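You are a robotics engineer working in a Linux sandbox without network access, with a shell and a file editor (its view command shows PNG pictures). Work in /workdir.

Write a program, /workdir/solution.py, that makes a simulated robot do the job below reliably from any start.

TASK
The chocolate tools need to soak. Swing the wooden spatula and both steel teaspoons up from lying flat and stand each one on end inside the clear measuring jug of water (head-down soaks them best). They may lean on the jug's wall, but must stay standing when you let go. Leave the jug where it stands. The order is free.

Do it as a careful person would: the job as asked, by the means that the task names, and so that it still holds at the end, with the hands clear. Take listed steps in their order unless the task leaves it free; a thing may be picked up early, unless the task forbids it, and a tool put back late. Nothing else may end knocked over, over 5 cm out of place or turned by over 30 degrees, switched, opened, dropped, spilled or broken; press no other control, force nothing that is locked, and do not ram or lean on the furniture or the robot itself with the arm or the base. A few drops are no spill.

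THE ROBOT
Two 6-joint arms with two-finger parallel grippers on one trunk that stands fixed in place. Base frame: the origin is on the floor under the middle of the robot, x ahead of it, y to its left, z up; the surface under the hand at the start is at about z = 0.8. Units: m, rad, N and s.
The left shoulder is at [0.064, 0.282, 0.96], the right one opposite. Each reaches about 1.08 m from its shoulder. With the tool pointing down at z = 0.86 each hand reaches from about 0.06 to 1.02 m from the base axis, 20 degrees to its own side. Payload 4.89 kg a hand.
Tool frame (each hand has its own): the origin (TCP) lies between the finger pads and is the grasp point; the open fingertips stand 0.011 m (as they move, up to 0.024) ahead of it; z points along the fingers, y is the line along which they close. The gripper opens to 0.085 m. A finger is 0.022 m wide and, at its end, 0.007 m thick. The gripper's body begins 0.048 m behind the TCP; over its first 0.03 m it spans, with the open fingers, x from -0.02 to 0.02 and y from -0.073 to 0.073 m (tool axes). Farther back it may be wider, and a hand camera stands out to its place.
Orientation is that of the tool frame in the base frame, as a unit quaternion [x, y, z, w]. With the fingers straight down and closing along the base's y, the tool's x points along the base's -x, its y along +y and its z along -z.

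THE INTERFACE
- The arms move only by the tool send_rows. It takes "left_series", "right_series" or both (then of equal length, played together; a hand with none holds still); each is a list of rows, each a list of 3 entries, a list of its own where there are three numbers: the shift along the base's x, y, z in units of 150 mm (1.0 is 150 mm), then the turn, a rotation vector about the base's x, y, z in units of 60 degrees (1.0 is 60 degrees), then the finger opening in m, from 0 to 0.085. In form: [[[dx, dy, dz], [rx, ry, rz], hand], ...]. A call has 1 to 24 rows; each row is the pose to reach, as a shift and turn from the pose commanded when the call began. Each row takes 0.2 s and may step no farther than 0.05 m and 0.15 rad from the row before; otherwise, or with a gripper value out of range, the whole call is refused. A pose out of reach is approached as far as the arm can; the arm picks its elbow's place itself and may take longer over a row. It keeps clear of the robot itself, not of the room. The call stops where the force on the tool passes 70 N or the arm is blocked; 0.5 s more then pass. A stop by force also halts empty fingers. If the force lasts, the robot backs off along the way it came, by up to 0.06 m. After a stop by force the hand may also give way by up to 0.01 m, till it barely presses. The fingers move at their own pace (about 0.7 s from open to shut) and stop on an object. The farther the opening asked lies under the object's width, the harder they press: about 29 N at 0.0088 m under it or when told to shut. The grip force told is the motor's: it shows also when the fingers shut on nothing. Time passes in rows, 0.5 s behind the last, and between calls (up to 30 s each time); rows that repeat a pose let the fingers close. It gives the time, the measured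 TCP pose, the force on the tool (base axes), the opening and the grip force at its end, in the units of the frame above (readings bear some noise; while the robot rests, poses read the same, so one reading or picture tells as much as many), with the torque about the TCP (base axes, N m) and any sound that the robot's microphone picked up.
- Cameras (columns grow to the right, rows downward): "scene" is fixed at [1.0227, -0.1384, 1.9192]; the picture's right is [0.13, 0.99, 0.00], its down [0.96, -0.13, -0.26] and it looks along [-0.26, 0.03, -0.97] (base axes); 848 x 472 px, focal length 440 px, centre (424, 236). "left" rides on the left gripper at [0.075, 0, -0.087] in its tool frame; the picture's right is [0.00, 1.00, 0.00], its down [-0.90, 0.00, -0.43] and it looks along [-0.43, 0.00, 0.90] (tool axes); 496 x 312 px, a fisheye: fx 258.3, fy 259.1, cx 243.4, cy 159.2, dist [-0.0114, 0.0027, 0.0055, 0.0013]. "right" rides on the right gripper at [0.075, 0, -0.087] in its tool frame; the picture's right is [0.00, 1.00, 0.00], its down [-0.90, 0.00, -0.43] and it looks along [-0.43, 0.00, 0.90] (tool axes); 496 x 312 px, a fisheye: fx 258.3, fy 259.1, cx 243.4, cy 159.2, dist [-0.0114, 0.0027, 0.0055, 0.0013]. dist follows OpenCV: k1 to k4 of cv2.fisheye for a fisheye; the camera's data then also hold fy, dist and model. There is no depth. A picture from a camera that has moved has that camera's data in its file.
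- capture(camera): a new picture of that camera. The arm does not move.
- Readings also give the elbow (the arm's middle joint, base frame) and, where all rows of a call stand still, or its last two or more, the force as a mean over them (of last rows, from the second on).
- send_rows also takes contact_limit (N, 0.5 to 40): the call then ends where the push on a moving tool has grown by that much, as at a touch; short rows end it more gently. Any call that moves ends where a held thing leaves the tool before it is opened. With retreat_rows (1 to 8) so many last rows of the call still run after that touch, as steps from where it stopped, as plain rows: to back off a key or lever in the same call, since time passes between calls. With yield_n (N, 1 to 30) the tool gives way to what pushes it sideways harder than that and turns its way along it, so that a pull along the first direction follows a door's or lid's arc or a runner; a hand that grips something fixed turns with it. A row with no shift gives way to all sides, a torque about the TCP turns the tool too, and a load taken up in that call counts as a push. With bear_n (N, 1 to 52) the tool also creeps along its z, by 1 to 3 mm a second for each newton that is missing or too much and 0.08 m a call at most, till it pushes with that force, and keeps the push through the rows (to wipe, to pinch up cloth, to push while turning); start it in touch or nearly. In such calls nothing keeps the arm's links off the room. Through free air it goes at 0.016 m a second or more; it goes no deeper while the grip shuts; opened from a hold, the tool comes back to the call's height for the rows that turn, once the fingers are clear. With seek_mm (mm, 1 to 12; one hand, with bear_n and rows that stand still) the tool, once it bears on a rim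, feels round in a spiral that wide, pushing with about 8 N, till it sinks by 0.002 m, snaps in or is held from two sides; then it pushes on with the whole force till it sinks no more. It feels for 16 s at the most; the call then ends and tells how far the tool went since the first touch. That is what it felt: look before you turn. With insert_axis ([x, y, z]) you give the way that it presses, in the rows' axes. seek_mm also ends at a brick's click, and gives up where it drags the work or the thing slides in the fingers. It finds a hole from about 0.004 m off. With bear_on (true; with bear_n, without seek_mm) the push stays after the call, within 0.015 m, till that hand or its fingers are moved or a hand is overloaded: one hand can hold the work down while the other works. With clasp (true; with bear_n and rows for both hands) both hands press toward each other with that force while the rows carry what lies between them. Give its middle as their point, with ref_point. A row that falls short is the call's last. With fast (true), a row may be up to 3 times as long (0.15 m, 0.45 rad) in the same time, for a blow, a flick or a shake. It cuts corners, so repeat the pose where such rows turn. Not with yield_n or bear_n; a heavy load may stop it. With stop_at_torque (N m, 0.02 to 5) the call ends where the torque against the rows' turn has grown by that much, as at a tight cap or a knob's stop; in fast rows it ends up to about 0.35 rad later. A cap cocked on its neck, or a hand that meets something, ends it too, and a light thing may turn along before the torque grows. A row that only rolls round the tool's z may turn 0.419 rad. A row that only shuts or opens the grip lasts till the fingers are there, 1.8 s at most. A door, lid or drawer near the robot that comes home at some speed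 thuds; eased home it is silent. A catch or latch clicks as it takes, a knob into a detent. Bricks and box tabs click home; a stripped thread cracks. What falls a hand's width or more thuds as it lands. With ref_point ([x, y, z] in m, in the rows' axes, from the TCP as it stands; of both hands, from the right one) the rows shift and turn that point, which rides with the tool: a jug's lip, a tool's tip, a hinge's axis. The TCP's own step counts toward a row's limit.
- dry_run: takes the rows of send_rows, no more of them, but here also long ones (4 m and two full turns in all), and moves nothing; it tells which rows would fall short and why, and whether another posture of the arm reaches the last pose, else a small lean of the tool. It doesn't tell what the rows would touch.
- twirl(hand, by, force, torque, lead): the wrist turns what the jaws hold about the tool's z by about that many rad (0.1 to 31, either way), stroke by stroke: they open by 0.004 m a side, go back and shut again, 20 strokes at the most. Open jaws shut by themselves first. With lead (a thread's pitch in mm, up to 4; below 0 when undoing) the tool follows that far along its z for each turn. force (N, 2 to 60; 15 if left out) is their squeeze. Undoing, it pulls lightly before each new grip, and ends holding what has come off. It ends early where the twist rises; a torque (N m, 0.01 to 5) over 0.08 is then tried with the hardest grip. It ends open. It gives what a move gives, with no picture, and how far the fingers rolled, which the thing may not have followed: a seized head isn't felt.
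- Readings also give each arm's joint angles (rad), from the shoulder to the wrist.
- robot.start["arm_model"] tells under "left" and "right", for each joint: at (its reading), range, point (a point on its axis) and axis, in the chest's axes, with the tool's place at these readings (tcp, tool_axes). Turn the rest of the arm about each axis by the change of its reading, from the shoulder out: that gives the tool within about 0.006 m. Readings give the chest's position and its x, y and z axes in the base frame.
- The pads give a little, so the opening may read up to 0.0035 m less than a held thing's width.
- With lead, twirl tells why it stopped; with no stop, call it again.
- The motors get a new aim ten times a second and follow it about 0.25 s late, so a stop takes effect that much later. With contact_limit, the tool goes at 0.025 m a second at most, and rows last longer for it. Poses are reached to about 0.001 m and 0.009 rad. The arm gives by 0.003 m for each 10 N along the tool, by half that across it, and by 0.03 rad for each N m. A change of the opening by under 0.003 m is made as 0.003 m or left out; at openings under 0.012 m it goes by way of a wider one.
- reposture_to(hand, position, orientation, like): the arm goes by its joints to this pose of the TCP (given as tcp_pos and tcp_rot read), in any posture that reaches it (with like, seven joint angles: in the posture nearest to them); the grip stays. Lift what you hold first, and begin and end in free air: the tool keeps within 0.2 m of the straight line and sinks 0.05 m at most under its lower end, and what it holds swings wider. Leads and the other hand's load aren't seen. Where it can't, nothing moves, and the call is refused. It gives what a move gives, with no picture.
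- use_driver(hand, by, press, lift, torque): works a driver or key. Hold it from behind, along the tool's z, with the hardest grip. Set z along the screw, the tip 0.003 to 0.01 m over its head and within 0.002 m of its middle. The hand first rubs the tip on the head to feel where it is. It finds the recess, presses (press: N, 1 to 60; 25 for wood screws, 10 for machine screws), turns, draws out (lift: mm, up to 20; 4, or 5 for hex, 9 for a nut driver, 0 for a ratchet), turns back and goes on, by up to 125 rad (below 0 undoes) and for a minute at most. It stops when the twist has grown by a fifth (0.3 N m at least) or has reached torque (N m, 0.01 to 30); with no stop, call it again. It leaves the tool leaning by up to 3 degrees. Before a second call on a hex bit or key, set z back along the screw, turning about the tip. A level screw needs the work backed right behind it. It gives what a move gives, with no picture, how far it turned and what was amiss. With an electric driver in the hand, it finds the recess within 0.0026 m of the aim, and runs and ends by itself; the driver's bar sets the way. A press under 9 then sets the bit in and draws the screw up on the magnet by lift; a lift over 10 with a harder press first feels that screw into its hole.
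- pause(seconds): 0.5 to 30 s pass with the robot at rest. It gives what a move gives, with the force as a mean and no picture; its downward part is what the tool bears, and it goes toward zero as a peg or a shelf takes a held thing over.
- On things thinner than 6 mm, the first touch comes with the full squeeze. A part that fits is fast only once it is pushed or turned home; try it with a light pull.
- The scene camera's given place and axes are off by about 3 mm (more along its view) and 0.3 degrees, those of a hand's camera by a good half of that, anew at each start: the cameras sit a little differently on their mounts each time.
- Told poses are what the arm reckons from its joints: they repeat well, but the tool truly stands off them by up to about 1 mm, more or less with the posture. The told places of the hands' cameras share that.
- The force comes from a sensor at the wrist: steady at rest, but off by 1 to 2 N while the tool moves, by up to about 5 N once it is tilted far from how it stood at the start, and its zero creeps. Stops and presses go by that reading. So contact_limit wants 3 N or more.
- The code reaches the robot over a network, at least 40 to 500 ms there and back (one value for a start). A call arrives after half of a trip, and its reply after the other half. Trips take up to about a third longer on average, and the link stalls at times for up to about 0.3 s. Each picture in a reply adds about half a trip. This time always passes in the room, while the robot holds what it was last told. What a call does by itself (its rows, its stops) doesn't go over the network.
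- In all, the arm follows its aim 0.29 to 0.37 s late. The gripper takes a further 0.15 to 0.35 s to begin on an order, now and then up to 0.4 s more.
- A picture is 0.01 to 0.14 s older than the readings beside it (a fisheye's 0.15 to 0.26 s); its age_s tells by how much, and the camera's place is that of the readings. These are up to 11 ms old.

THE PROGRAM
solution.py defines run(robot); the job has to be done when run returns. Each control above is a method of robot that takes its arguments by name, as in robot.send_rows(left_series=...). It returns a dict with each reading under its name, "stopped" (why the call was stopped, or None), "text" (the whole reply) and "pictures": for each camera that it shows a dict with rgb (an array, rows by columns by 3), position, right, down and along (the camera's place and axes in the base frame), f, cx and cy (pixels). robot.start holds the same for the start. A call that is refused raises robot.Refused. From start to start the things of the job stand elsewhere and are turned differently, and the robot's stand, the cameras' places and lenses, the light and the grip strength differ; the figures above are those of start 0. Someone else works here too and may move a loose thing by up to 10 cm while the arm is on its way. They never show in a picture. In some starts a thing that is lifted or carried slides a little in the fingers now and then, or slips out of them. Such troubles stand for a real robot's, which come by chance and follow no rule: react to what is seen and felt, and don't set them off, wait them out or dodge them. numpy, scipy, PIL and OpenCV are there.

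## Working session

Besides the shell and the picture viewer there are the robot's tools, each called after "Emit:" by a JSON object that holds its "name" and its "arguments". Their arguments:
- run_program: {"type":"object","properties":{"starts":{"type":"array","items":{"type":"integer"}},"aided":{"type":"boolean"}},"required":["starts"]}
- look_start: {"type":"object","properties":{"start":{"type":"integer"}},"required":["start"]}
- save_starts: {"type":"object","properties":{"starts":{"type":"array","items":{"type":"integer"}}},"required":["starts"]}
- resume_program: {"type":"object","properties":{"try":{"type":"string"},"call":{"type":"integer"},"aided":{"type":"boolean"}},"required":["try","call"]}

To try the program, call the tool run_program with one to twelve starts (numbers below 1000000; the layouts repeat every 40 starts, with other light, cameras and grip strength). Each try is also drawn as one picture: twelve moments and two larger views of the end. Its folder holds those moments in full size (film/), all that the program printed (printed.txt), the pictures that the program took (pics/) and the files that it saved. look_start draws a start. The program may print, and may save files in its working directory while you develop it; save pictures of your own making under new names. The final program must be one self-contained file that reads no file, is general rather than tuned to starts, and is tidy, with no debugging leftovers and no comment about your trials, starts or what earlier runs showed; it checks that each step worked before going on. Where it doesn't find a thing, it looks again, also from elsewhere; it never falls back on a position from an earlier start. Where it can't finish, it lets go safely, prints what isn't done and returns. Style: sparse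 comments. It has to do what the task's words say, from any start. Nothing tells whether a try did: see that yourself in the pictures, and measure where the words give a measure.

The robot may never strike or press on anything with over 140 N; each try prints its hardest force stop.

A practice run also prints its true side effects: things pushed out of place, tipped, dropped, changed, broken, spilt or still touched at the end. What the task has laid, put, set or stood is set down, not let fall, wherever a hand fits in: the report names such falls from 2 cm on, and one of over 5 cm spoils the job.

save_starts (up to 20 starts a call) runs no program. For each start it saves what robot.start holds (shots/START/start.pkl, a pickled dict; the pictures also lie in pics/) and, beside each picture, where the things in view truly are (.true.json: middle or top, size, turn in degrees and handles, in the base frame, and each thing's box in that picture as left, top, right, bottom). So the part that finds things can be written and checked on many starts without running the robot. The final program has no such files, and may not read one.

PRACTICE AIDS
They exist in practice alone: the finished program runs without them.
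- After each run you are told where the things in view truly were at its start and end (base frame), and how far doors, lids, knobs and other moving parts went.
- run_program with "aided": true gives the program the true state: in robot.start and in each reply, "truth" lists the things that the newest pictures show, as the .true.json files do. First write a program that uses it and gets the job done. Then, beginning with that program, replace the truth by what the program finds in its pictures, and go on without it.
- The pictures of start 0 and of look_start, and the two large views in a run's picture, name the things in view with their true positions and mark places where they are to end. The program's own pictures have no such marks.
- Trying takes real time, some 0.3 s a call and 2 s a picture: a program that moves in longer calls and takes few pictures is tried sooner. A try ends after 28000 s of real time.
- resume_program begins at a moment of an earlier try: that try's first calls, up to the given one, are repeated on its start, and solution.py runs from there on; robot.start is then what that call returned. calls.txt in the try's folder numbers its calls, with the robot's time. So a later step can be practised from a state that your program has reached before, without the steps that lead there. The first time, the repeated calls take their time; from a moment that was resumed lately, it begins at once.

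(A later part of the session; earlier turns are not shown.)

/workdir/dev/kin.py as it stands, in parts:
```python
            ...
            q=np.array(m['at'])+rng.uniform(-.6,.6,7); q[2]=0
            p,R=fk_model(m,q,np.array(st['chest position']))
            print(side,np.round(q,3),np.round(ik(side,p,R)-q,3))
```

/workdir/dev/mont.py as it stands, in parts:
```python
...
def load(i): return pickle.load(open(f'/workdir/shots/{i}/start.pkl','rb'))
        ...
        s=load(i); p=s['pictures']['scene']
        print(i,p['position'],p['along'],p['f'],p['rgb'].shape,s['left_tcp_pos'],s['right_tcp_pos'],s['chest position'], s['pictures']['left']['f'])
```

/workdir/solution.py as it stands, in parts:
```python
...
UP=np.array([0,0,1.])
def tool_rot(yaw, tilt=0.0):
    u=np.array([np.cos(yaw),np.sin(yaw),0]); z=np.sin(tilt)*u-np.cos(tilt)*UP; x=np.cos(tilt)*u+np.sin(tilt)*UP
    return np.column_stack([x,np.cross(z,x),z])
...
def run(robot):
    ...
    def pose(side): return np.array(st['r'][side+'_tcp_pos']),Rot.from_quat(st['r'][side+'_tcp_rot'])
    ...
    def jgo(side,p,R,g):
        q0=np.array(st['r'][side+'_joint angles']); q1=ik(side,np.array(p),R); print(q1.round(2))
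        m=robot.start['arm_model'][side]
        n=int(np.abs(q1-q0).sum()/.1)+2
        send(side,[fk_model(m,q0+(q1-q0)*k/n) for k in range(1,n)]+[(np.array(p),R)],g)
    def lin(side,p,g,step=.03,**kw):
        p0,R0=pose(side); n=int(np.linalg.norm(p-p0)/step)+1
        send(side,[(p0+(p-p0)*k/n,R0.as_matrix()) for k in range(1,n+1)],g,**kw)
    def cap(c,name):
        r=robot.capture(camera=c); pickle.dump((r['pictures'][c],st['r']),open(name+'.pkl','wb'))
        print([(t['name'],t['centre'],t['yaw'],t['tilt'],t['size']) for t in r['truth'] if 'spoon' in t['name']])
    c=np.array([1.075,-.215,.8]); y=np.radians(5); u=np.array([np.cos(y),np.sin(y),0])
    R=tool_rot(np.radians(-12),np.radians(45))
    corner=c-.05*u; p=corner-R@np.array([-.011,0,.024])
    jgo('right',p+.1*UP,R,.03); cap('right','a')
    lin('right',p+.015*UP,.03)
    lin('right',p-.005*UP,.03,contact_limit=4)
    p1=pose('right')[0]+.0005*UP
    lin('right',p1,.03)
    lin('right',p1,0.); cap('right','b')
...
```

Emit:
{"name": "run_program", "arguments": {"starts": [0], "aided": true}}

```text
start 0: the program ran to its end; ended at 89 s after 36 calls; force stops 0; side effects: none; picture: runs/003_start0/film.png
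truly, at the start (base frame, m): stirring spoon middle [1.002, 0.149, 0.807], turned -149.0 degrees; measuring jug middle [0.713, -0.133, 0.872], turned 130.0 degrees; teaspoon middle [1.075, -0.215, 0.807], turned 5.0 degrees; wooden spatula middle [0.738, 0.145, 0.806], turned -144.0 degrees
truly, at the end (base frame, m): stirring spoon middle [1.002, 0.149, 0.807], turned -149.0 degrees; measuring jug middle [0.712, -0.133, 0.872], turned 130.0 degrees; teaspoon middle [1.075, -0.215, 0.807], turned 5.0 degrees; wooden spatula middle [0.738, 0.145, 0.806], turned -144.0 degrees; small glass bowl of sprinkles middle [0.963, 0.027, 0.815], turned -90.0 degrees; flat clear gift bag middle [0.942, -0.335, 0.801], its own corners [[0.859, -0.266, 0.802], [0.852, -0.395, 0.803], [1.031, -0.405, 0.801], [1.038, -0.275, 0.801]], 100% lying open; near right dipped cookie middle [1.015, -0.04, 0.804], turned -90.0 degrees; sheet of baking paper middle [1.02, -0.006, 0.8], its own corners [[0.877, 0.074, 0.8], [0.878, -0.085, 0.8], [1.163, -0.085, 0.8], [1.162, 0.074, 0.8]], 100% lying open; sprinkled dipped cookie middle [1.019, 0.021, 0.804], turned -90.0 degrees; far right dipped cookie middle [1.08, -0.049, 0.804], turned -90.0 degrees
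truly, parts that move: ink pad lid turns from 0 (shut) to 178 (open) degrees: 178 at the start, 178 to 178 on the way, 178 at the end
0, 0, [0.14, 0.029, 0.014])]
[ 0.    0.22  0.    1.76  2.75  1.72 -2.99]
right 32.5 [0.7498, -0.3197, 1.1207] [ 0.75 -0.32  1.12] [-2.2, -1.4, -0.8] 0.0 20.7 None
[-0.04  0.4   0.    1.5   1.83  0.52 -1.65]
left 41.3 [0.7006, 0.1006, 1.1] [0.7 0.1 1.1] [0.0, 0.1, 0.8] 0.0851 0.1 None
[ 0.28  0.8   0.    1.06  2.4   0.51 -0.97]
left 48.4 [0.7601, -0.1405, 1.09] [ 0.76 -0.14  1.09] [0.5, -0.5, 0.1] 0.0851 0.1 None
[('stirring spoon', [1.002, 0.149, 0.807], -149.0, 0, [0.14, 0.029, 0.014]), ('teaspoon', [1.075, -0.215, 0.807], 5.0, 0, [0.14, 0.029, 0.014])]
[ 0.16  0.52  0.    1.43  2.29  0.46 -1.2 ]
left 52.2 [0.6996, -0.0394, 1.1092] [ 0.7  -0.04  1.11] [0.2, -1.2, 0.8] 0.0851 0.0 None
[('stirring spoon', [1.002, 0.149, 0.807], -149.0, 0, [0.14, 0.029, 0.014]), ('teaspoon', [1.075, -0.215, 0.807], 5.0, 0, [0.14, 0.029, 0.014])]
[-0.03  0.11  0.    1.41  1.52  1.57 -0.03]
left 62.1 [0.6, 0.2994, 1.1605] [0.6  0.3  1.16] [0.4, 0.5, -0.6] 0.0851 0.0 None
[ 0.17  0.21  0.    1.8   2.8   1.48 -0.09]
right 71.1 [0.7061, -0.1491, 1.1063] [ 0.7065 -0.1488  1.1062] [-1.3, -0.2, -2.5] 0.0 20.6 None
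[('stirring spoon', [1.002, 0.149, 0.807], -149.0, 0, [0.14, 0.029, 0.014]), ('teaspoon', [1.075, -0.215, 0.807], 5.0, 0, [0.14, 0.029, 0.014])]
[('stirring spoon', [1.002, 0.149, 0.807], -149.0, 0, [0.14, 0.029, 0.014]), ('teaspoon', [1.075, -0.215, 0.807], 5.0, 0, [0.14, 0.029, 0.014])]
right 73.8 [0.7066, -0.1493, 0.9561] [ 0.7065 -0.1488  0.9562] [-1.0, -0.6, -2.3] 0.0 21.0 None
right 75.9 [0.7071, -0.1487, 0.934] [ 0.7065 -0.1488  0.9312] [-1.7, -0.1, -1.7] 0.0 20.4 stopped in row 1 (right hand): the force on the tool changed by as much as was asked; the commanded pose now lies on the row's line, as far along as the tool got
[('stirring spoon', [1.002, 0.149, 0.807], -149.0, 0, [0.14, 0.029, 0.014]), ('teaspoon', [1.075, -0.215, 0.807], 5.0, 0, [0.14, 0.029, 0.014])]
right 77.8 [0.7074, -0.1486, 0.937] [ 0.7071 -0.1487  0.934 ] [0.0, 0.0, 3.8] 0.0189 0.1 None
[('stirring spoon', [1.002, 0.149, 0.807], -149.0, 0, [0.14, 0.029, 0.014]), ('teaspoon', [1.075, -0.215, 0.807], 5.0, 0, [0.14, 0.029, 0.014])]
right 79.8 [0.7067, -0.1486, 1.0344] [ 0.7074 -0.1486  1.037 ] [-2.0, -0.1, -2.8] 0.0199 0.0 None
[0.2  0.63 0.   0.84 1.47 1.57 0.2 ]
right 88.8 [0.7598, -0.1438, 1.0994] [ 0.76  -0.144  1.1  ] [0.4, 0.7, -0.5] 0.0851 0.0 None
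[('stirring spoon', [1.002, 0.149, 0.807], -149.0, 0, [0.14, 0.029, 0.014]), ('teaspoon', [1.075, -0.215, 0.807], 5.0, 0, [0.14, 0.029, 0.014])]
```

```bash
cd /workdir/runs/003_start0; grep -v spoon printed.txt | head -12 | cut -c1-170; cat > /workdir/dev/show.py <<'E'
import pickle,cv2,numpy as np,sys
from PIL import Image
d=sys.argv[1]; ims=[]
for n in sys.argv[2:]:
    n,*crop=n.split(':')
    im=pickle.load(open(f'{d}/{n}.pkl','rb'))[0]['rgb']
    if crop:
        x,y,w=map(int,crop[0].split(',')); im=im[y:y+int(w*312/496),x:x+w]
    ims.append(cv2.resize(im,(744,468),interpolation=cv2.INTER_CUBIC))
if len(ims)%2: ims.append(ims[0]*0)
Image.fromarray(np.vstack([np.hstack(ims[i:i+2]) for i in range(0,len(ims),2)])).save('/workdir/dev/z.png')
E
python3 /workdir/dev/show.py . a b d e h:250,100,300 j
```

```text
[ 0.13  1.07  0.    0.86  2.68  1.81 -2.9 ]
right 16.4 [1.0164, -0.2167, 0.925] [ 1.0162 -0.2174  0.9247] [-1.5, -1.0, -0.8] 0.0304 0.0 None
right 18.0 [1.0168, -0.2173, 0.9034] [ 1.0162 -0.2174  0.8397] [-2.0, -0.4, -1.1] 0.0304 0.0 stopped in row 3 (right hand): the arm was blocked (forearm on something outs
right 20.4 [1.0197, -0.2181, 0.9213] [ 1.0162 -0.2174  0.8197] [-2.1, -1.1, -1.5] 0.0304 0.1 stopped in row 1 (right hand): the arm was blocked (forearm on something outs
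right 21.6 [1.0196, -0.2182, 0.9216] [ 1.0197 -0.2181  0.9218] [-2.5, -1.2, -1.3] 0.0304 0.0 None
right 23.2 [1.0196, -0.2182, 0.9217] [ 1.0197 -0.2181  0.9218] [-2.2, -1.1, -0.9] 0.0 20.7 None
right 25.5 [1.0197, -0.2183, 1.0019] [ 1.0197 -0.2181  1.0018] [-1.5, -1.2, -2.2] 0.0 20.7 None
[ 0.    0.22  0.    1.76  2.75  1.72 -2.99]
right 32.5 [0.7498, -0.3197, 1.1207] [ 0.75 -0.32  1.12] [-2.2, -1.4, -0.8] 0.0 20.7 None
[-0.04  0.4   0.    1.5   1.83  0.52 -1.65]
left 41.3 [0.7006, 0.1006, 1.1] [0.7 0.1 1.1] [0.0, 0.1, 0.8] 0.0851 0.1 None
[ 0.28  0.8   0.    1.06  2.4   0.51 -0.97]
```

View /workdir/dev/z.png

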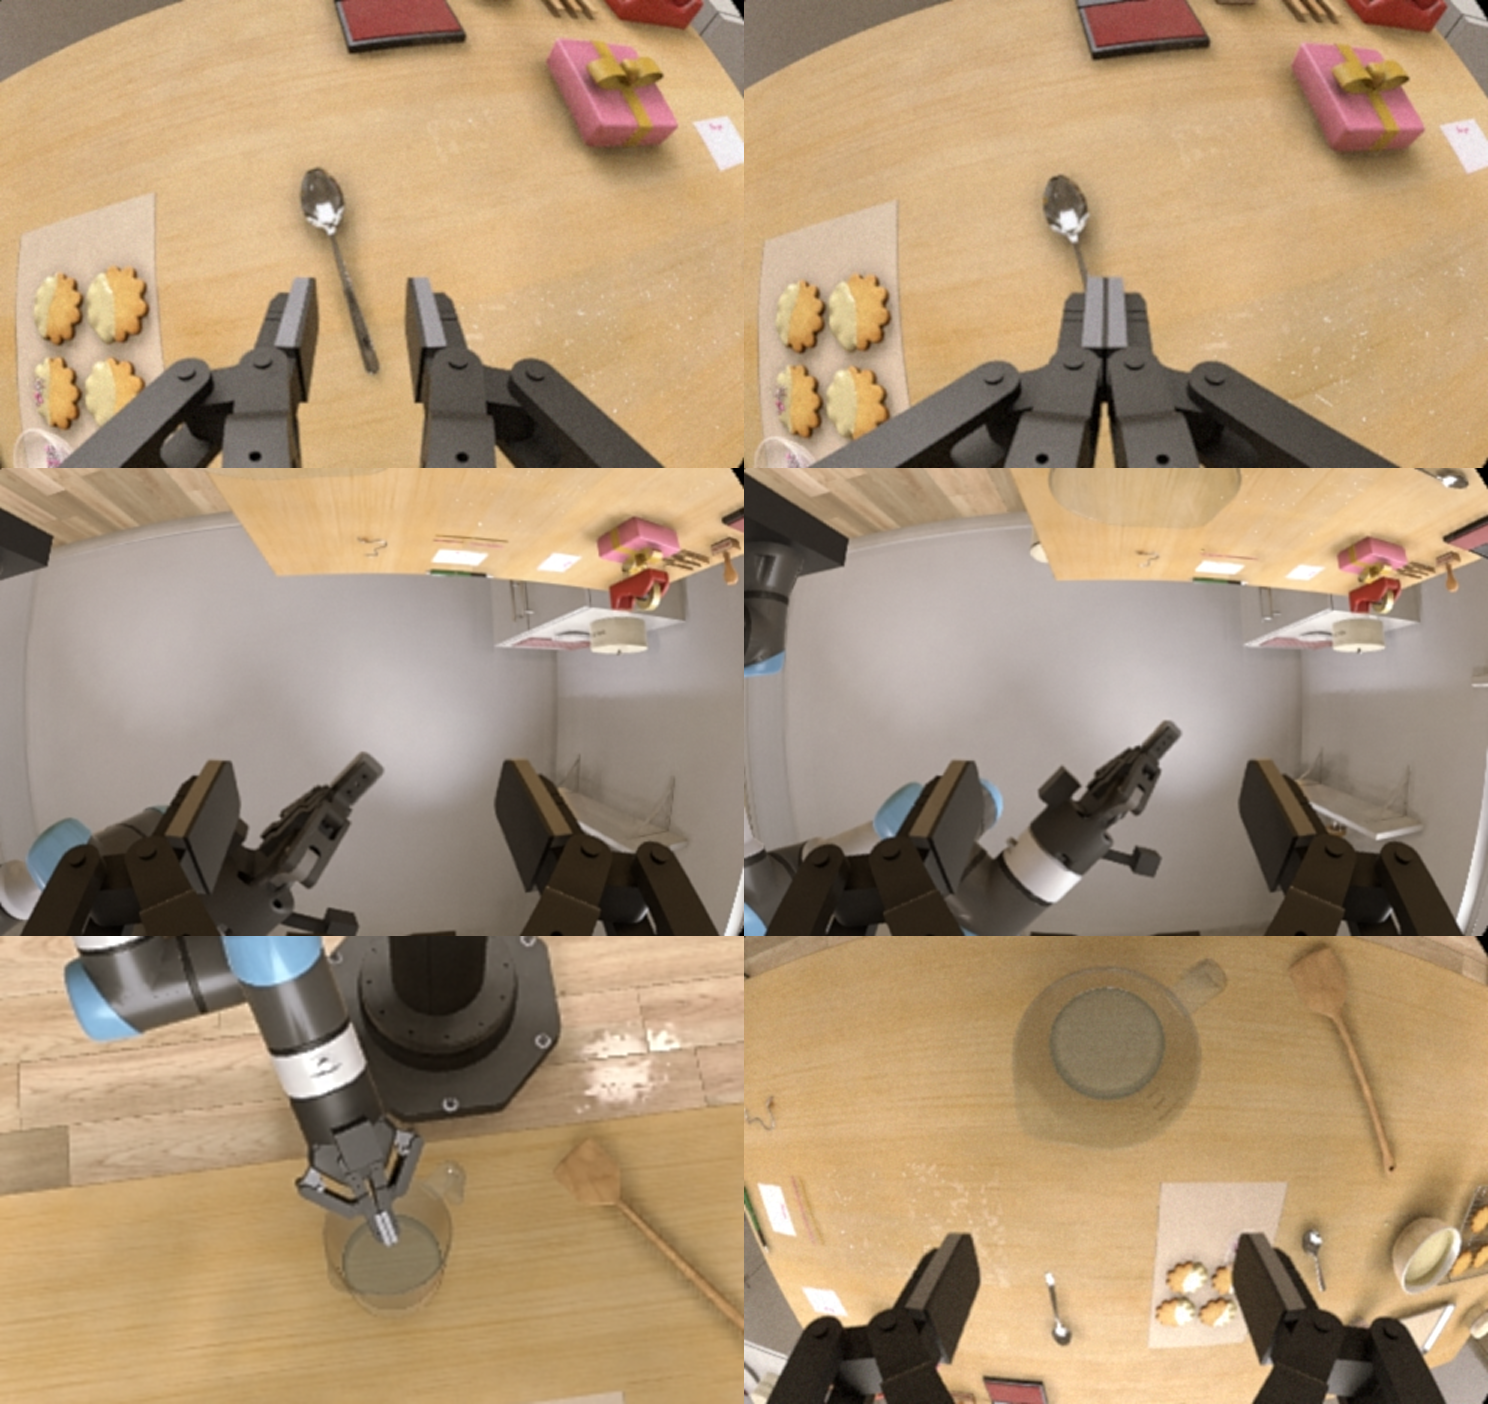

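```bash
cd /workdir/dev; grep -o "the arm was blocked.*" ../runs/003_start0/printed.txt | head -1; cat > cam.py <<'E'
import numpy as np, cv2
def project(pic,P):
    d=(np.asarray(P,float)-pic['position'])@np.array([pic['right'],pic['down'],pic['along']]).T
    if pic.get('model')=='fisheye':
        r=np.hypot(d[...,0],d[...,1])+1e-12; th=np.arctan2(r,d[...,2]); k=pic['dist']; t2=th*th
        s=th*(1+t2*(k[0]+t2*(k[1]+t2*(k[2]+t2*k[3]))))/r
    else: s=1/d[...,2]
    return np.stack([pic['cx']+pic['f']*s*d[...,0],pic['cy']+pic.get('fy',pic['f'])*s*d[...,1]],-1)
def plane(pic,o,ex,ey,xs,ys):
    X,Y=np.meshgrid(xs,ys); uv=project(pic,o+X[...,None]*ex+Y[...,None]*ey).astype(np.float32)
    return cv2.remap(pic['rgb'],uv[...,0]-.5,uv[...,1]-.5,cv2.INTER_CUBIC)
E
python3 - <<'E'
import pickle,numpy as np,cv2
from PIL import Image
from cam import *
from scipy.spatial.transform import Rotation as Rot
out=[]
for n in 'de':
    pic,r=pickle.load(open(f'../runs/003_start0/{n}.pkl','rb'))
    p=np.array(r['right_tcp_pos']);R=Rot.from_quat(r['right_tcp_rot']).as_matrix()
    print((pic['position']-p)@R)
    xs=np.arange(-.1,.12,.0004); zs=np.arange(-.22,.04,.0004)
    im=plane(pic,p,R[:,0],R[:,2],xs,zs); im=np.clip(im*1.6,0,255).astype(np.uint8)
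    for x in np.arange(-.1,.12,.02):
        c=int((x+.1)/.0004); im[::4,c]=(255,0,0); cv2.putText(im,f'{x*1000:.0f}',(c,12),0,.4,(255,255,0))
    for z in np.arange(-.22,.039,.02):
        c=int((z+.22)/.0004); im[c,::4]=(255,0,0); cv2.putText(im,f'{z*1000:.0f}',(0,c),0,.4,(255,255,0))
    out.append(im)
pic,r=pickle.load(open(f'../runs/003_start0/h.pkl','rb'))
p=np.array(r['right_tcp_pos']);R=Rot.from_quat(r['right_tcp_rot']).as_matrix()
im=plane(pic,p,R[:,1],R[:,2],xs,zs)
for x in np.arange(-.1,.12,.02):
    c=int((x+.1)/.0004); im[::4,c]=(255,0,0)
for z in np.arange(-.22,.039,.02):
    c=int((z+.22)/.0004); im[c,::4]=(255,0,0)
out.append(im)
Image.fromarray(np.hstack(out)).save('z.png')
E
```

```text
the arm was blocked (forearm on something outside); the commanded pose is now the measured one
[-0.07951929 -0.28558174  0.00763765]
[-0.12200924 -0.37176348 -0.06313319]
```

View /workdir/dev/z.png

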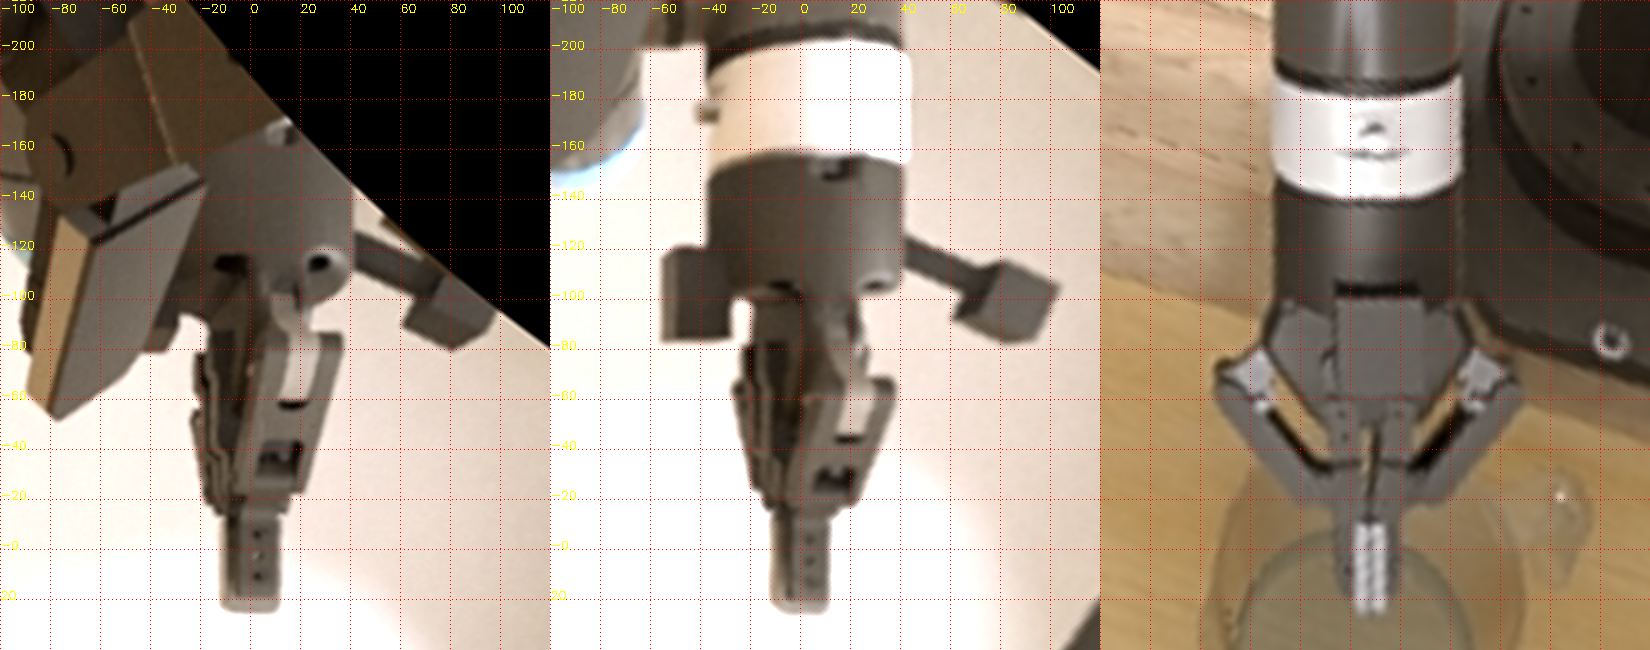

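Emit:
{"name": "save_starts", "arguments": {"starts": [40,41,42,43,44,45,46,47,48,49,50,51,52,53,54,55,56,57,58,59]}}

```text
shots/40: start.pkl, pics/000_scene.true.json, pics/000_right.true.json, pics/000_left.true.json
shots/41: start.pkl, pics/000_scene.true.json, pics/000_right.true.json, pics/000_left.true.json
shots/42: start.pkl, pics/000_scene.true.json, pics/000_right.true.json, pics/000_left.true.json
shots/43: start.pkl, pics/000_scene.true.json, pics/000_right.true.json, pics/000_left.true.json
shots/44: start.pkl, pics/000_scene.true.json, pics/000_right.true.json, pics/000_left.true.json
shots/45: start.pkl, pics/000_scene.true.json, pics/000_right.true.json, pics/000_left.true.json
shots/46: start.pkl, pics/000_scene.true.json, pics/000_right.true.json, pics/000_left.true.json
shots/47: start.pkl, pics/000_scene.true.json, pics/000_right.true.json, pics/000_left.true.json
shots/48: start.pkl, pics/000_scene.true.json, pics/000_right.true.json, pics/000_left.true.json
shots/49: start.pkl, pics/000_scene.true.json, pics/000_right.true.json, pics/000_left.true.json
shots/50: start.pkl, pics/000_scene.true.json, pics/000_right.true.json, pics/000_left.true.json
shots/51: start.pkl, pics/000_scene.true.json, pics/000_right.true.json, pics/000_left.true.json
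shots/52: start.pkl, pics/000_scene.true.json, pics/000_right.true.json, pics/000_left.true.json
shots/53: start.pkl, pics/000_scene.true.json, pics/000_right.true.json, pics/000_left.true.json
shots/54: start.pkl, pics/000_scene.true.json, pics/000_right.true.json, pics/000_left.true.json
shots/55: start.pkl, pics/000_scene.true.json, pics/000_right.true.json, pics/000_left.true.json
shots/56: start.pkl, pics/000_scene.true.json, pics/000_right.true.json, pics/000_left.true.json
shots/57: start.pkl, pics/000_scene.true.json, pics/000_right.true.json, pics/000_left.true.json
shots/58: start.pkl, pics/000_scene.true.json, pics/000_right.true.json, pics/000_left.true.json
shots/59: start.pkl, pics/000_scene.true.json, pics/000_right.true.json, pics/000_left.true.json
```

Emit:
{"name": "save_starts", "arguments": {"starts": [80,81,82,83,84,85,86,87,88,89,90,91,92,93,94,95,96,97,98,99]}}

```text
shots/80: start.pkl, pics/000_scene.true.json, pics/000_right.true.json, pics/000_left.true.json
shots/81: start.pkl, pics/000_scene.true.json, pics/000_right.true.json, pics/000_left.true.json
shots/82: start.pkl, pics/000_scene.true.json, pics/000_right.true.json, pics/000_left.true.json
shots/83: start.pkl, pics/000_scene.true.json, pics/000_right.true.json, pics/000_left.true.json
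shots/84: start.pkl, pics/000_scene.true.json, pics/000_right.true.json, pics/000_left.true.json
shots/85: start.pkl, pics/000_scene.true.json, pics/000_right.true.json, pics/000_left.true.json
shots/86: start.pkl, pics/000_scene.true.json, pics/000_right.true.json, pics/000_left.true.json
shots/87: start.pkl, pics/000_scene.true.json, pics/000_right.true.json, pics/000_left.true.json
shots/88: start.pkl, pics/000_scene.true.json, pics/000_right.true.json, pics/000_left.true.json
shots/89: start.pkl, pics/000_scene.true.json, pics/000_right.true.json, pics/000_left.true.json
shots/90: start.pkl, pics/000_scene.true.json, pics/000_right.true.json, pics/000_left.true.json
shots/91: start.pkl, pics/000_scene.true.json, pics/000_right.true.json, pics/000_left.true.json
shots/92: start.pkl, pics/000_scene.true.json, pics/000_right.true.json, pics/000_left.true.json
shots/93: start.pkl, pics/000_scene.true.json, pics/000_right.true.json, pics/000_left.true.json
shots/94: start.pkl, pics/000_scene.true.json, pics/000_right.true.json, pics/000_left.true.json
shots/95: start.pkl, pics/000_scene.true.json, pics/000_right.true.json, pics/000_left.true.json
shots/96: start.pkl, pics/000_scene.true.json, pics/000_right.true.json, pics/000_left.true.json
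shots/97: start.pkl, pics/000_scene.true.json, pics/000_right.true.json, pics/000_left.true.json
shots/98: start.pkl, pics/000_scene.true.json, pics/000_right.true.json, pics/000_left.true.json
shots/99: start.pkl, pics/000_scene.true.json, pics/000_right.true.json, pics/000_left.true.json
```

Emit:
{"name": "save_starts", "arguments": {"starts": [120,121,122,123,124,125,126,127,128,129,130,131,132,133,134,135,136,137,138,139]}}

```text
shots/120: start.pkl, pics/000_scene.true.json, pics/000_right.true.json, pics/000_left.true.json
shots/121: start.pkl, pics/000_scene.true.json, pics/000_right.true.json, pics/000_left.true.json
shots/122: start.pkl, pics/000_scene.true.json, pics/000_right.true.json, pics/000_left.true.json
shots/123: start.pkl, pics/000_scene.true.json, pics/000_right.true.json, pics/000_left.true.json
shots/124: start.pkl, pics/000_scene.true.json, pics/000_right.true.json, pics/000_left.true.json
shots/125: start.pkl, pics/000_scene.true.json, pics/000_right.true.json, pics/000_left.true.json
shots/126: start.pkl, pics/000_scene.true.json, pics/000_right.true.json, pics/000_left.true.json
shots/127: start.pkl, pics/000_scene.true.json, pics/000_right.true.json, pics/000_left.true.json
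shots/128: start.pkl, pics/000_scene.true.json, pics/000_right.true.json, pics/000_left.true.json
shots/129: start.pkl, pics/000_scene.true.json, pics/000_right.true.json, pics/000_left.true.json
shots/130: start.pkl, pics/000_scene.true.json, pics/000_right.true.json, pics/000_left.true.json
shots/131: start.pkl, pics/000_scene.true.json, pics/000_right.true.json, pics/000_left.true.json
shots/132: start.pkl, pics/000_scene.true.json, pics/000_right.true.json, pics/000_left.true.json
shots/133: start.pkl, pics/000_scene.true.json, pics/000_right.true.json, pics/000_left.true.json
shots/134: start.pkl, pics/000_scene.true.json, pics/000_right.true.json, pics/000_left.true.json
shots/135: start.pkl, pics/000_scene.true.json, pics/000_right.true.json, pics/000_left.true.json
shots/136: start.pkl, pics/000_scene.true.json, pics/000_right.true.json, pics/000_left.true.json
shots/137: start.pkl, pics/000_scene.true.json, pics/000_right.true.json, pics/000_left.true.json
shots/138: start.pkl, pics/000_scene.true.json, pics/000_right.true.json, pics/000_left.true.json
shots/139: start.pkl, pics/000_scene.true.json, pics/000_right.true.json, pics/000_left.true.json
```

```bash
cd /workdir/dev; cat > data.py <<'E'
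import pickle, json, numpy as np, os
IDS=sorted(int(x) for x in os.listdir('/workdir/shots'))
def load(i): return pickle.load(open(f'/workdir/shots/{i}/start.pkl','rb'))
def truth(i):
    d={}
    for c in('left','right','scene'):
        for t in json.load(open(f'/workdir/shots/{i}/pics/000_{c}.true.json'))['things']: d[t['name']]=t
    return d
def jug_axis(t):
    y=np.radians(t['yaw']); return np.array(t['centre'][:2])-.0143*np.array([np.cos(y),np.sin(y)])
E
python3 - <<'E'
from data import *
from cam import *
from PIL import Image
for i in (0,40,80,120,1,41,81,121):
    t=truth(i); print(i,[(v['centre'],v['yaw']) for v in t.values() if v['name'] in('teaspoon','measuring jug')], load(i)['pictures']['scene']['position'])
# mean rectified appearance in the thing's frame
out=[]
for name,z,L,W in (('teaspoon',.807,.09,.03),('wooden spatula',.808,.17,.04)):
    acc=[]
    for i in IDS:
        t=truth(i).get(name); pic=load(i)['pictures']['scene']
        y=np.radians(t['yaw']); u=np.array([np.cos(y),np.sin(y),0]); v=np.array([-u[1],u[0],0])
        im=plane(pic,np.array([*t['centre'][:2],z]),u,v,np.arange(-L,L,.001),np.arange(-W,W,.001)); acc.append(im)
    out.append(acc)
print(len(IDS))
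rows=[np.hstack(out[1][k:k+5]) for k in range(0,80,5)]
Image.fromarray(np.vstack(rows)).save('z.png')
rows=[np.hstack(out[0][k:k+8]) for k in range(0,80,8)]
Image.fromarray(np.vstack(rows)).save('z2.png')
E
```

```text
0 [([0.713, -0.133, 0.872], 130.0), ([1.075, -0.215, 0.807], 5.0)] [ 1.0227 -0.1384  1.9192]
40 [([0.713, -0.133, 0.872], 130.0), ([1.075, -0.215, 0.807], 5.0)] [1.0935 0.034  1.9256]
80 [([0.713, -0.133, 0.872], 130.0), ([1.075, -0.215, 0.807], 5.0)] [1.1405 0.0845 1.8994]
120 [([0.713, -0.133, 0.872], 130.0), ([1.075, -0.215, 0.807], 5.0)] [0.8811 0.3514 1.8951]
1 [([0.775, 0.019, 0.872], -139.0), ([0.942, -0.148, 0.807], 146.0)] [1.0924 0.0152 1.8928]
41 [([0.775, 0.019, 0.872], -139.0), ([0.942, -0.148, 0.807], 146.0)] [ 0.9148 -0.0819  1.8902]
81 [([0.775, 0.019, 0.872], -139.0), ([0.942, -0.148, 0.807], 146.0)] [1.0218 0.0661 1.8876]
121 [([0.775, 0.019, 0.872], -139.0), ([0.942, -0.148, 0.807], 146.0)] [1.0492 0.1042 1.8833]
80
```

View /workdir/dev/z.png

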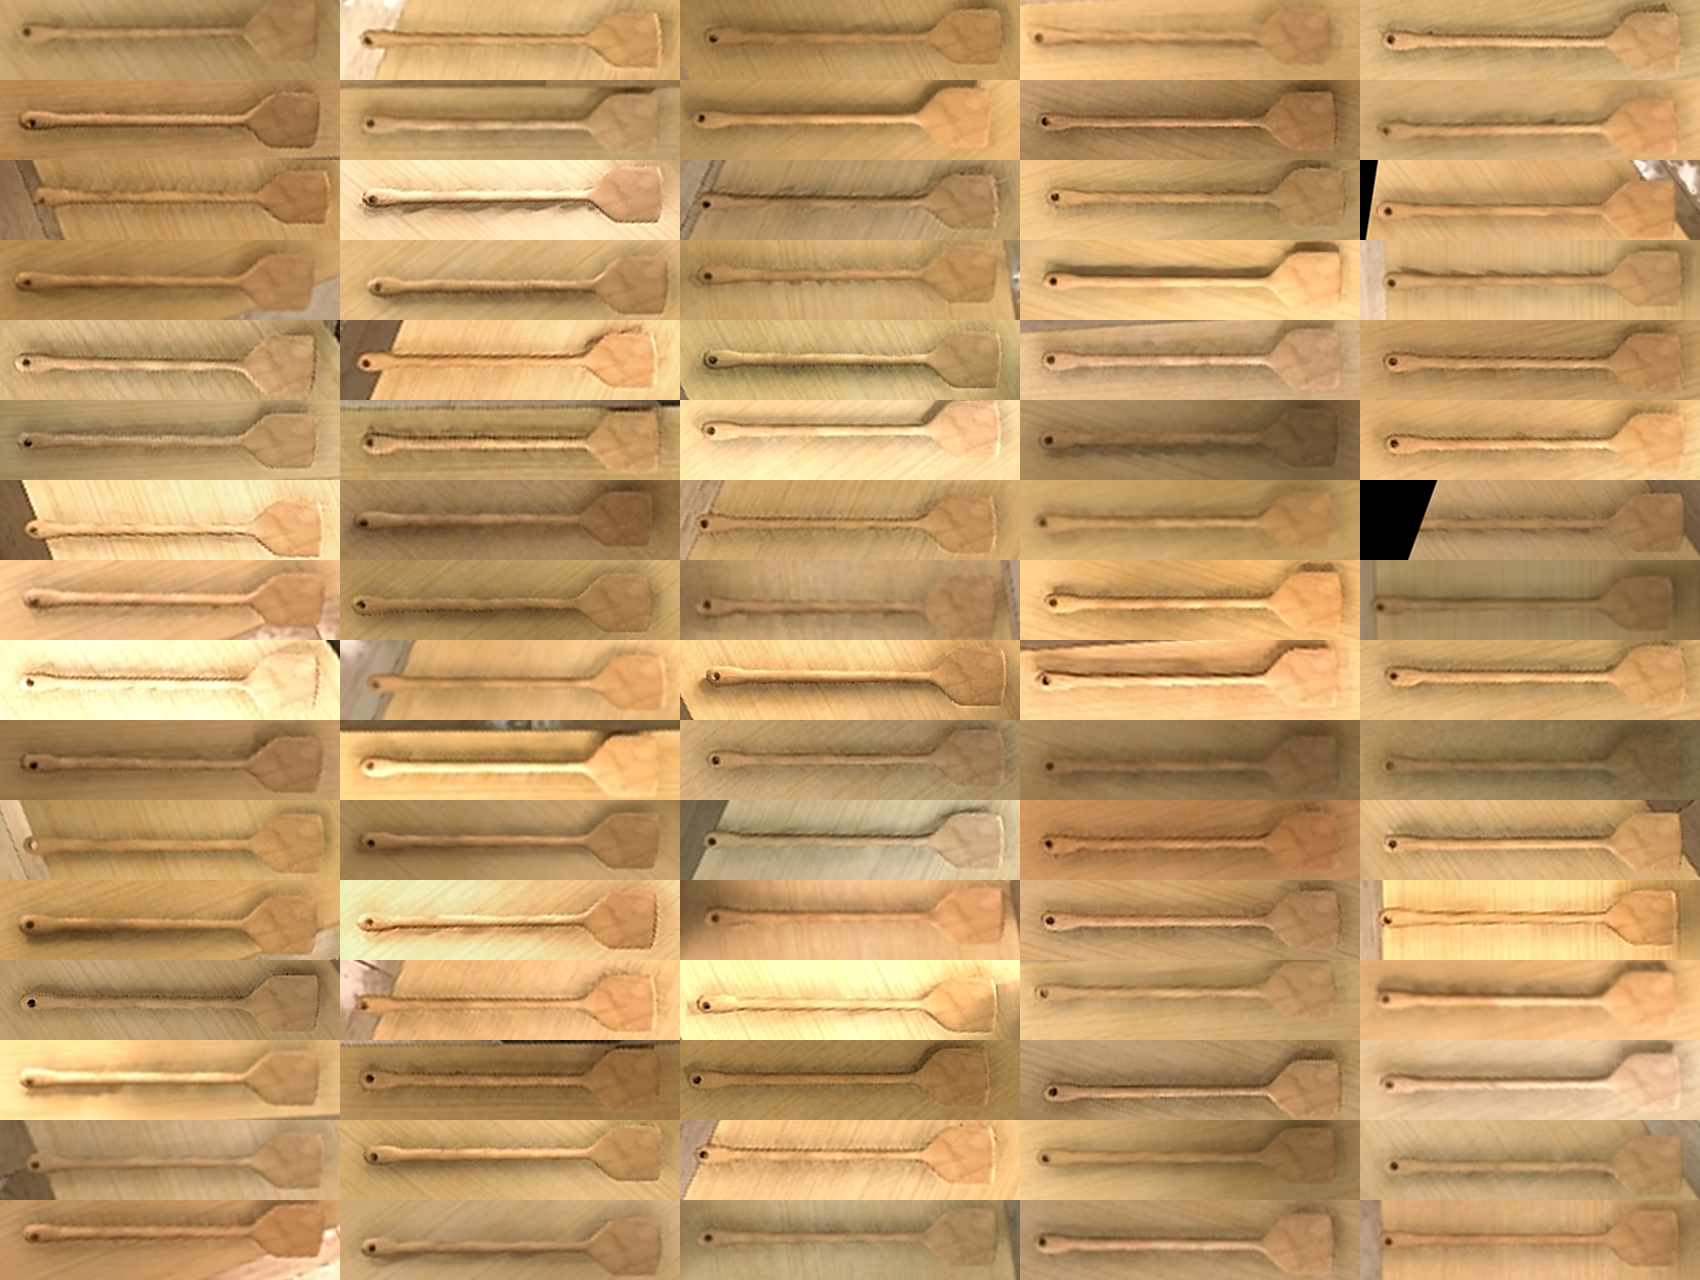

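View /workdir/dev/z2.png

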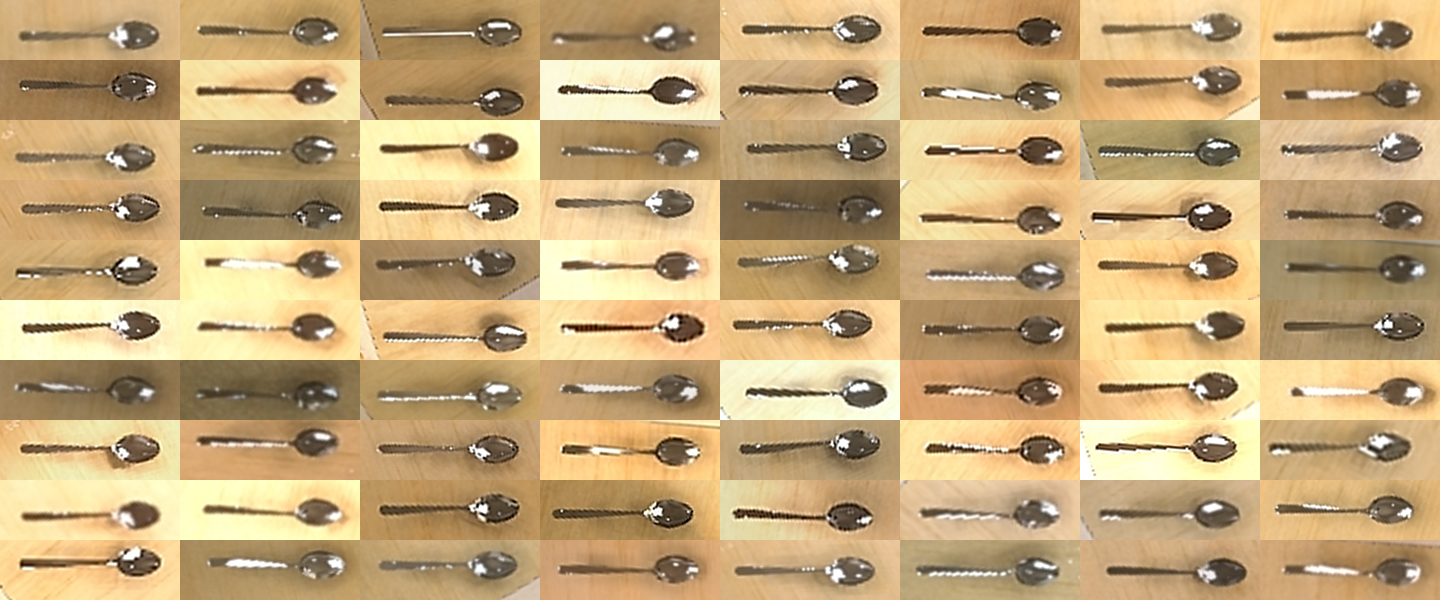

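```bash
cd /workdir/dev; python3 - <<'E'
from data import *
from cam import *
from PIL import Image
ex,ey=np.eye(3)[:2]
tiles=[];feat=[]
for i in IDS[::2]:
    t=truth(i)['measuring jug']; pic=load(i)['pictures']['scene']
    xs=np.arange(-.13,.13,.00125)
    im=plane(pic,np.array([*jug_axis(t),.85]),ey,ex,xs,xs); tiles.append(im)
Image.fromarray(np.vstack([np.hstack(tiles[k:k+8]) for k in range(0,40,8)])).save('z.png')
# side profile from hand pictures
import pickle
tiles=[]
pics=[pickle.load(open('../runs/002_start0/jugtop.pkl','rb')),pickle.load(open('../runs/003_start0/j.pkl','rb'))[0],load(0)['pictures']['right']]
for pic in pics:
    c=np.array([.722,-.144,.85]); uv=project(pic,c); k=4 if pic is not pics[2] else 7
    x0,y0=int(uv[0]-300/k),max(0,int(uv[1]-250/k))
    im=cv2.resize(pic['rgb'],None,fx=k,fy=k,interpolation=cv2.INTER_CUBIC)
    im=np.clip((im.astype(float)-[150,125,80])*2.2+128,0,255).astype(np.uint8)
    a=np.linspace(0,6.28,30)
    for z,r,col in((.945,.06,(255,0,0)),(.85,.0485,(0,0,255)),(.8,.046,(0,255,0))):
        for p in project(pic,np.stack([.722+r*np.cos(a),-.144+r*np.sin(a),z+0*a],1)): cv2.circle(im,tuple((p*k).astype(int)),1,col,-1)
    tiles.append(im[y0*k:y0*k+560,x0*k:x0*k+620])
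Image.fromarray(np.hstack(tiles)).save('z2.png')
E
```

```text
(no output)
```

View /workdir/dev/z.png

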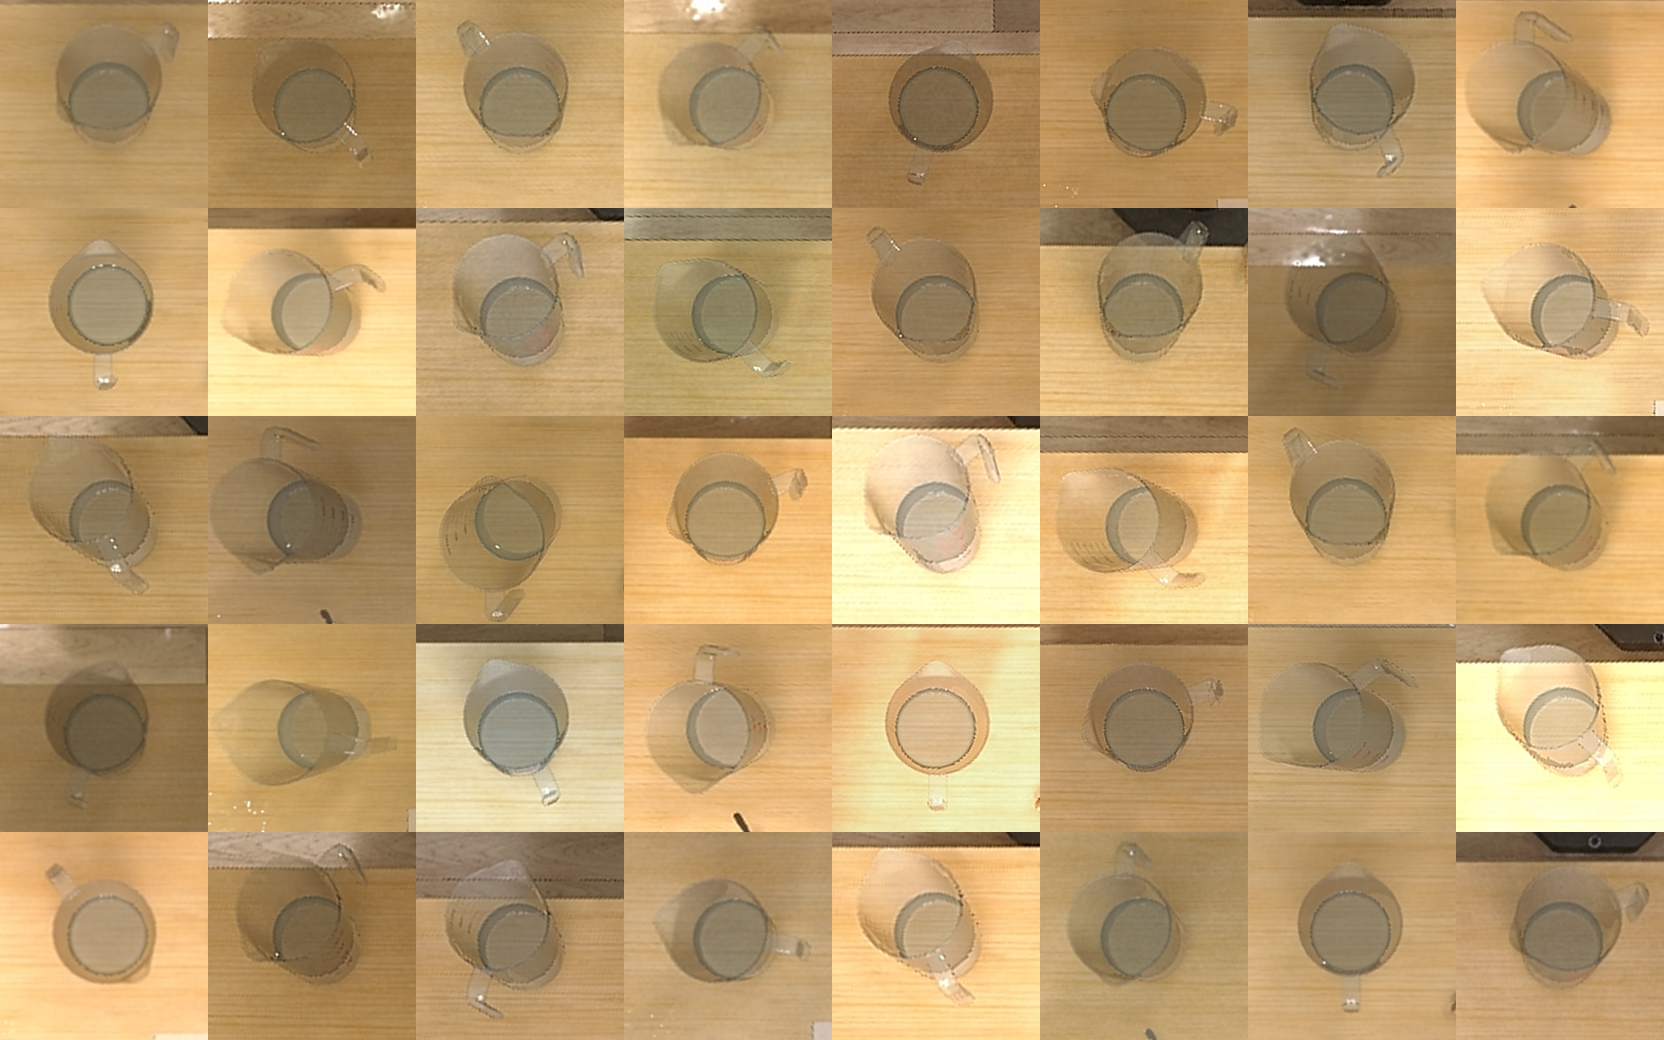

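View /workdir/dev/z2.png

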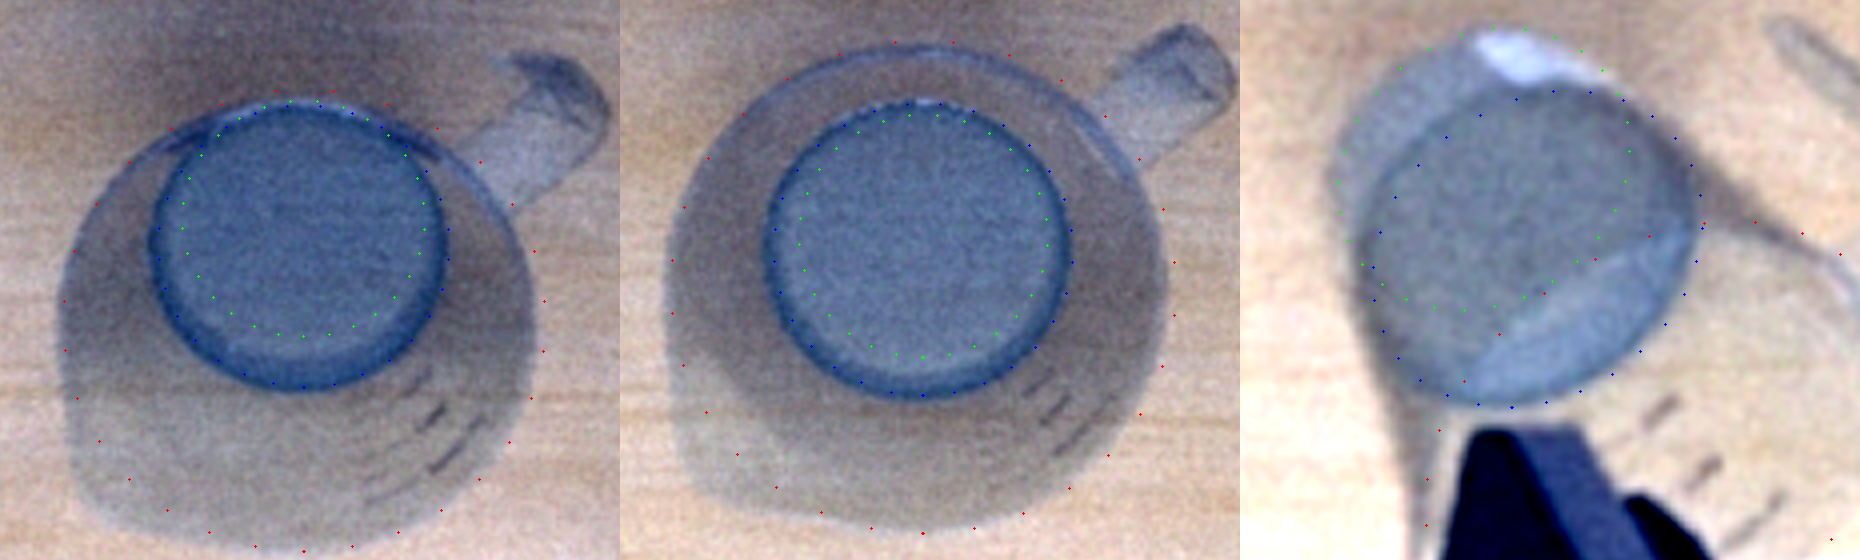

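```bash
cd /workdir; python3 - <<'E'
s=open('solution.py').read()
s=s[:s.index("    c=np.array([1.075")]
s=s.replace("n=int(np.abs(q1-q0).sum()/.1)+2","n=int(max(np.abs(q1-q0)[[0,1,3]].sum()/.06,np.abs(q1-q0).sum()/.16,np.abs(q1-q0)[4:].sum()/.12))+2")
s=s.replace("print([(t['name'],t['centre'],t['yaw'],t['tilt'],t['size']) for t in r['truth'] if 'spoon' in t['name']])","print([t for t in r['truth'] if 'stirring' in t['name']])")
s=s.replace("int(max(np.abs(q1-q0)[[0,1,3]].sum()/.06","int(max(np.abs(q1-q0)[[0,1,3]].sum()/.05")
s+='''    c=np.array([.835,.155,.8]); y=np.radians(-39); u=np.array([np.cos(y),np.sin(y),0])
    R=tool_rot(y,np.radians(45))
    corner=c-.05*u; p=corner-R@np.array([-.011,0,.024])
    jgo('right',[.55,-.5,1.15],tool_rot(np.pi),.085)
    jgo('left',p+.12*UP,R,.085); cap('left','a')
    lin('left',p+.04*UP,.03); lin('left',p+.015*UP,.03)
    lin('left',p-.005*UP,.03,contact_limit=4)
    p1=pose('left')[0]+.0005*UP
    lin('left',p1,.03)
    lin('left',p1,0.); cap('left','b')
    lin('left',p1+.08*UP,0.,step=.02); cap('left','c')
    jgo('left',[.72,.1,1.1],tool_rot(-.3,np.radians(45)),0.)
    jgo('right',[.7,-.2,1.12],tool_rot(np.radians(250),np.radians(-40)),.085)
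    jgo('right',[.76,-.0,1.14],tool_rot(np.radians(250),np.radians(-60)),.085); cap('right','d')
    jgo('right',[.7,-.2,1.12],tool_rot(np.radians(250),np.radians(-40)),.085)
    jgo('right',[.55,-.5,1.15],tool_rot(np.pi),.085)
    h=np.radians(-40); e=np.array([np.cos(h),np.sin(h),0])
    Rj=tool_rot(np.pi+h,np.radians(-35))
    foot=np.array([.70,-.144,.807])+.012*e
    pj=foot-Rj@R.T@(c+.07*u+.012*UP-p1)
    jgo('left',pj+.17*UP,Rj,0.); cap('left','f'); cap('scene','g')
    lin('left',pj+.02*UP,0.)
    lin('left',pj-.005*UP,0.,contact_limit=3); cap('scene','h')
    lin('left',pose('left')[0],.02); cap('scene','i')
    lin('left',pose('left')[0]+.1*UP-.05*e,.02)
    jgo('left',[.72,-.144,1.10],tool_rot(np.pi+h,-.4),.085); cap('left','j')
    robot.pause(seconds=10); cap('left','k')
'''
open('solution.py','w').write(s)
E
```

```text
(no output)
```

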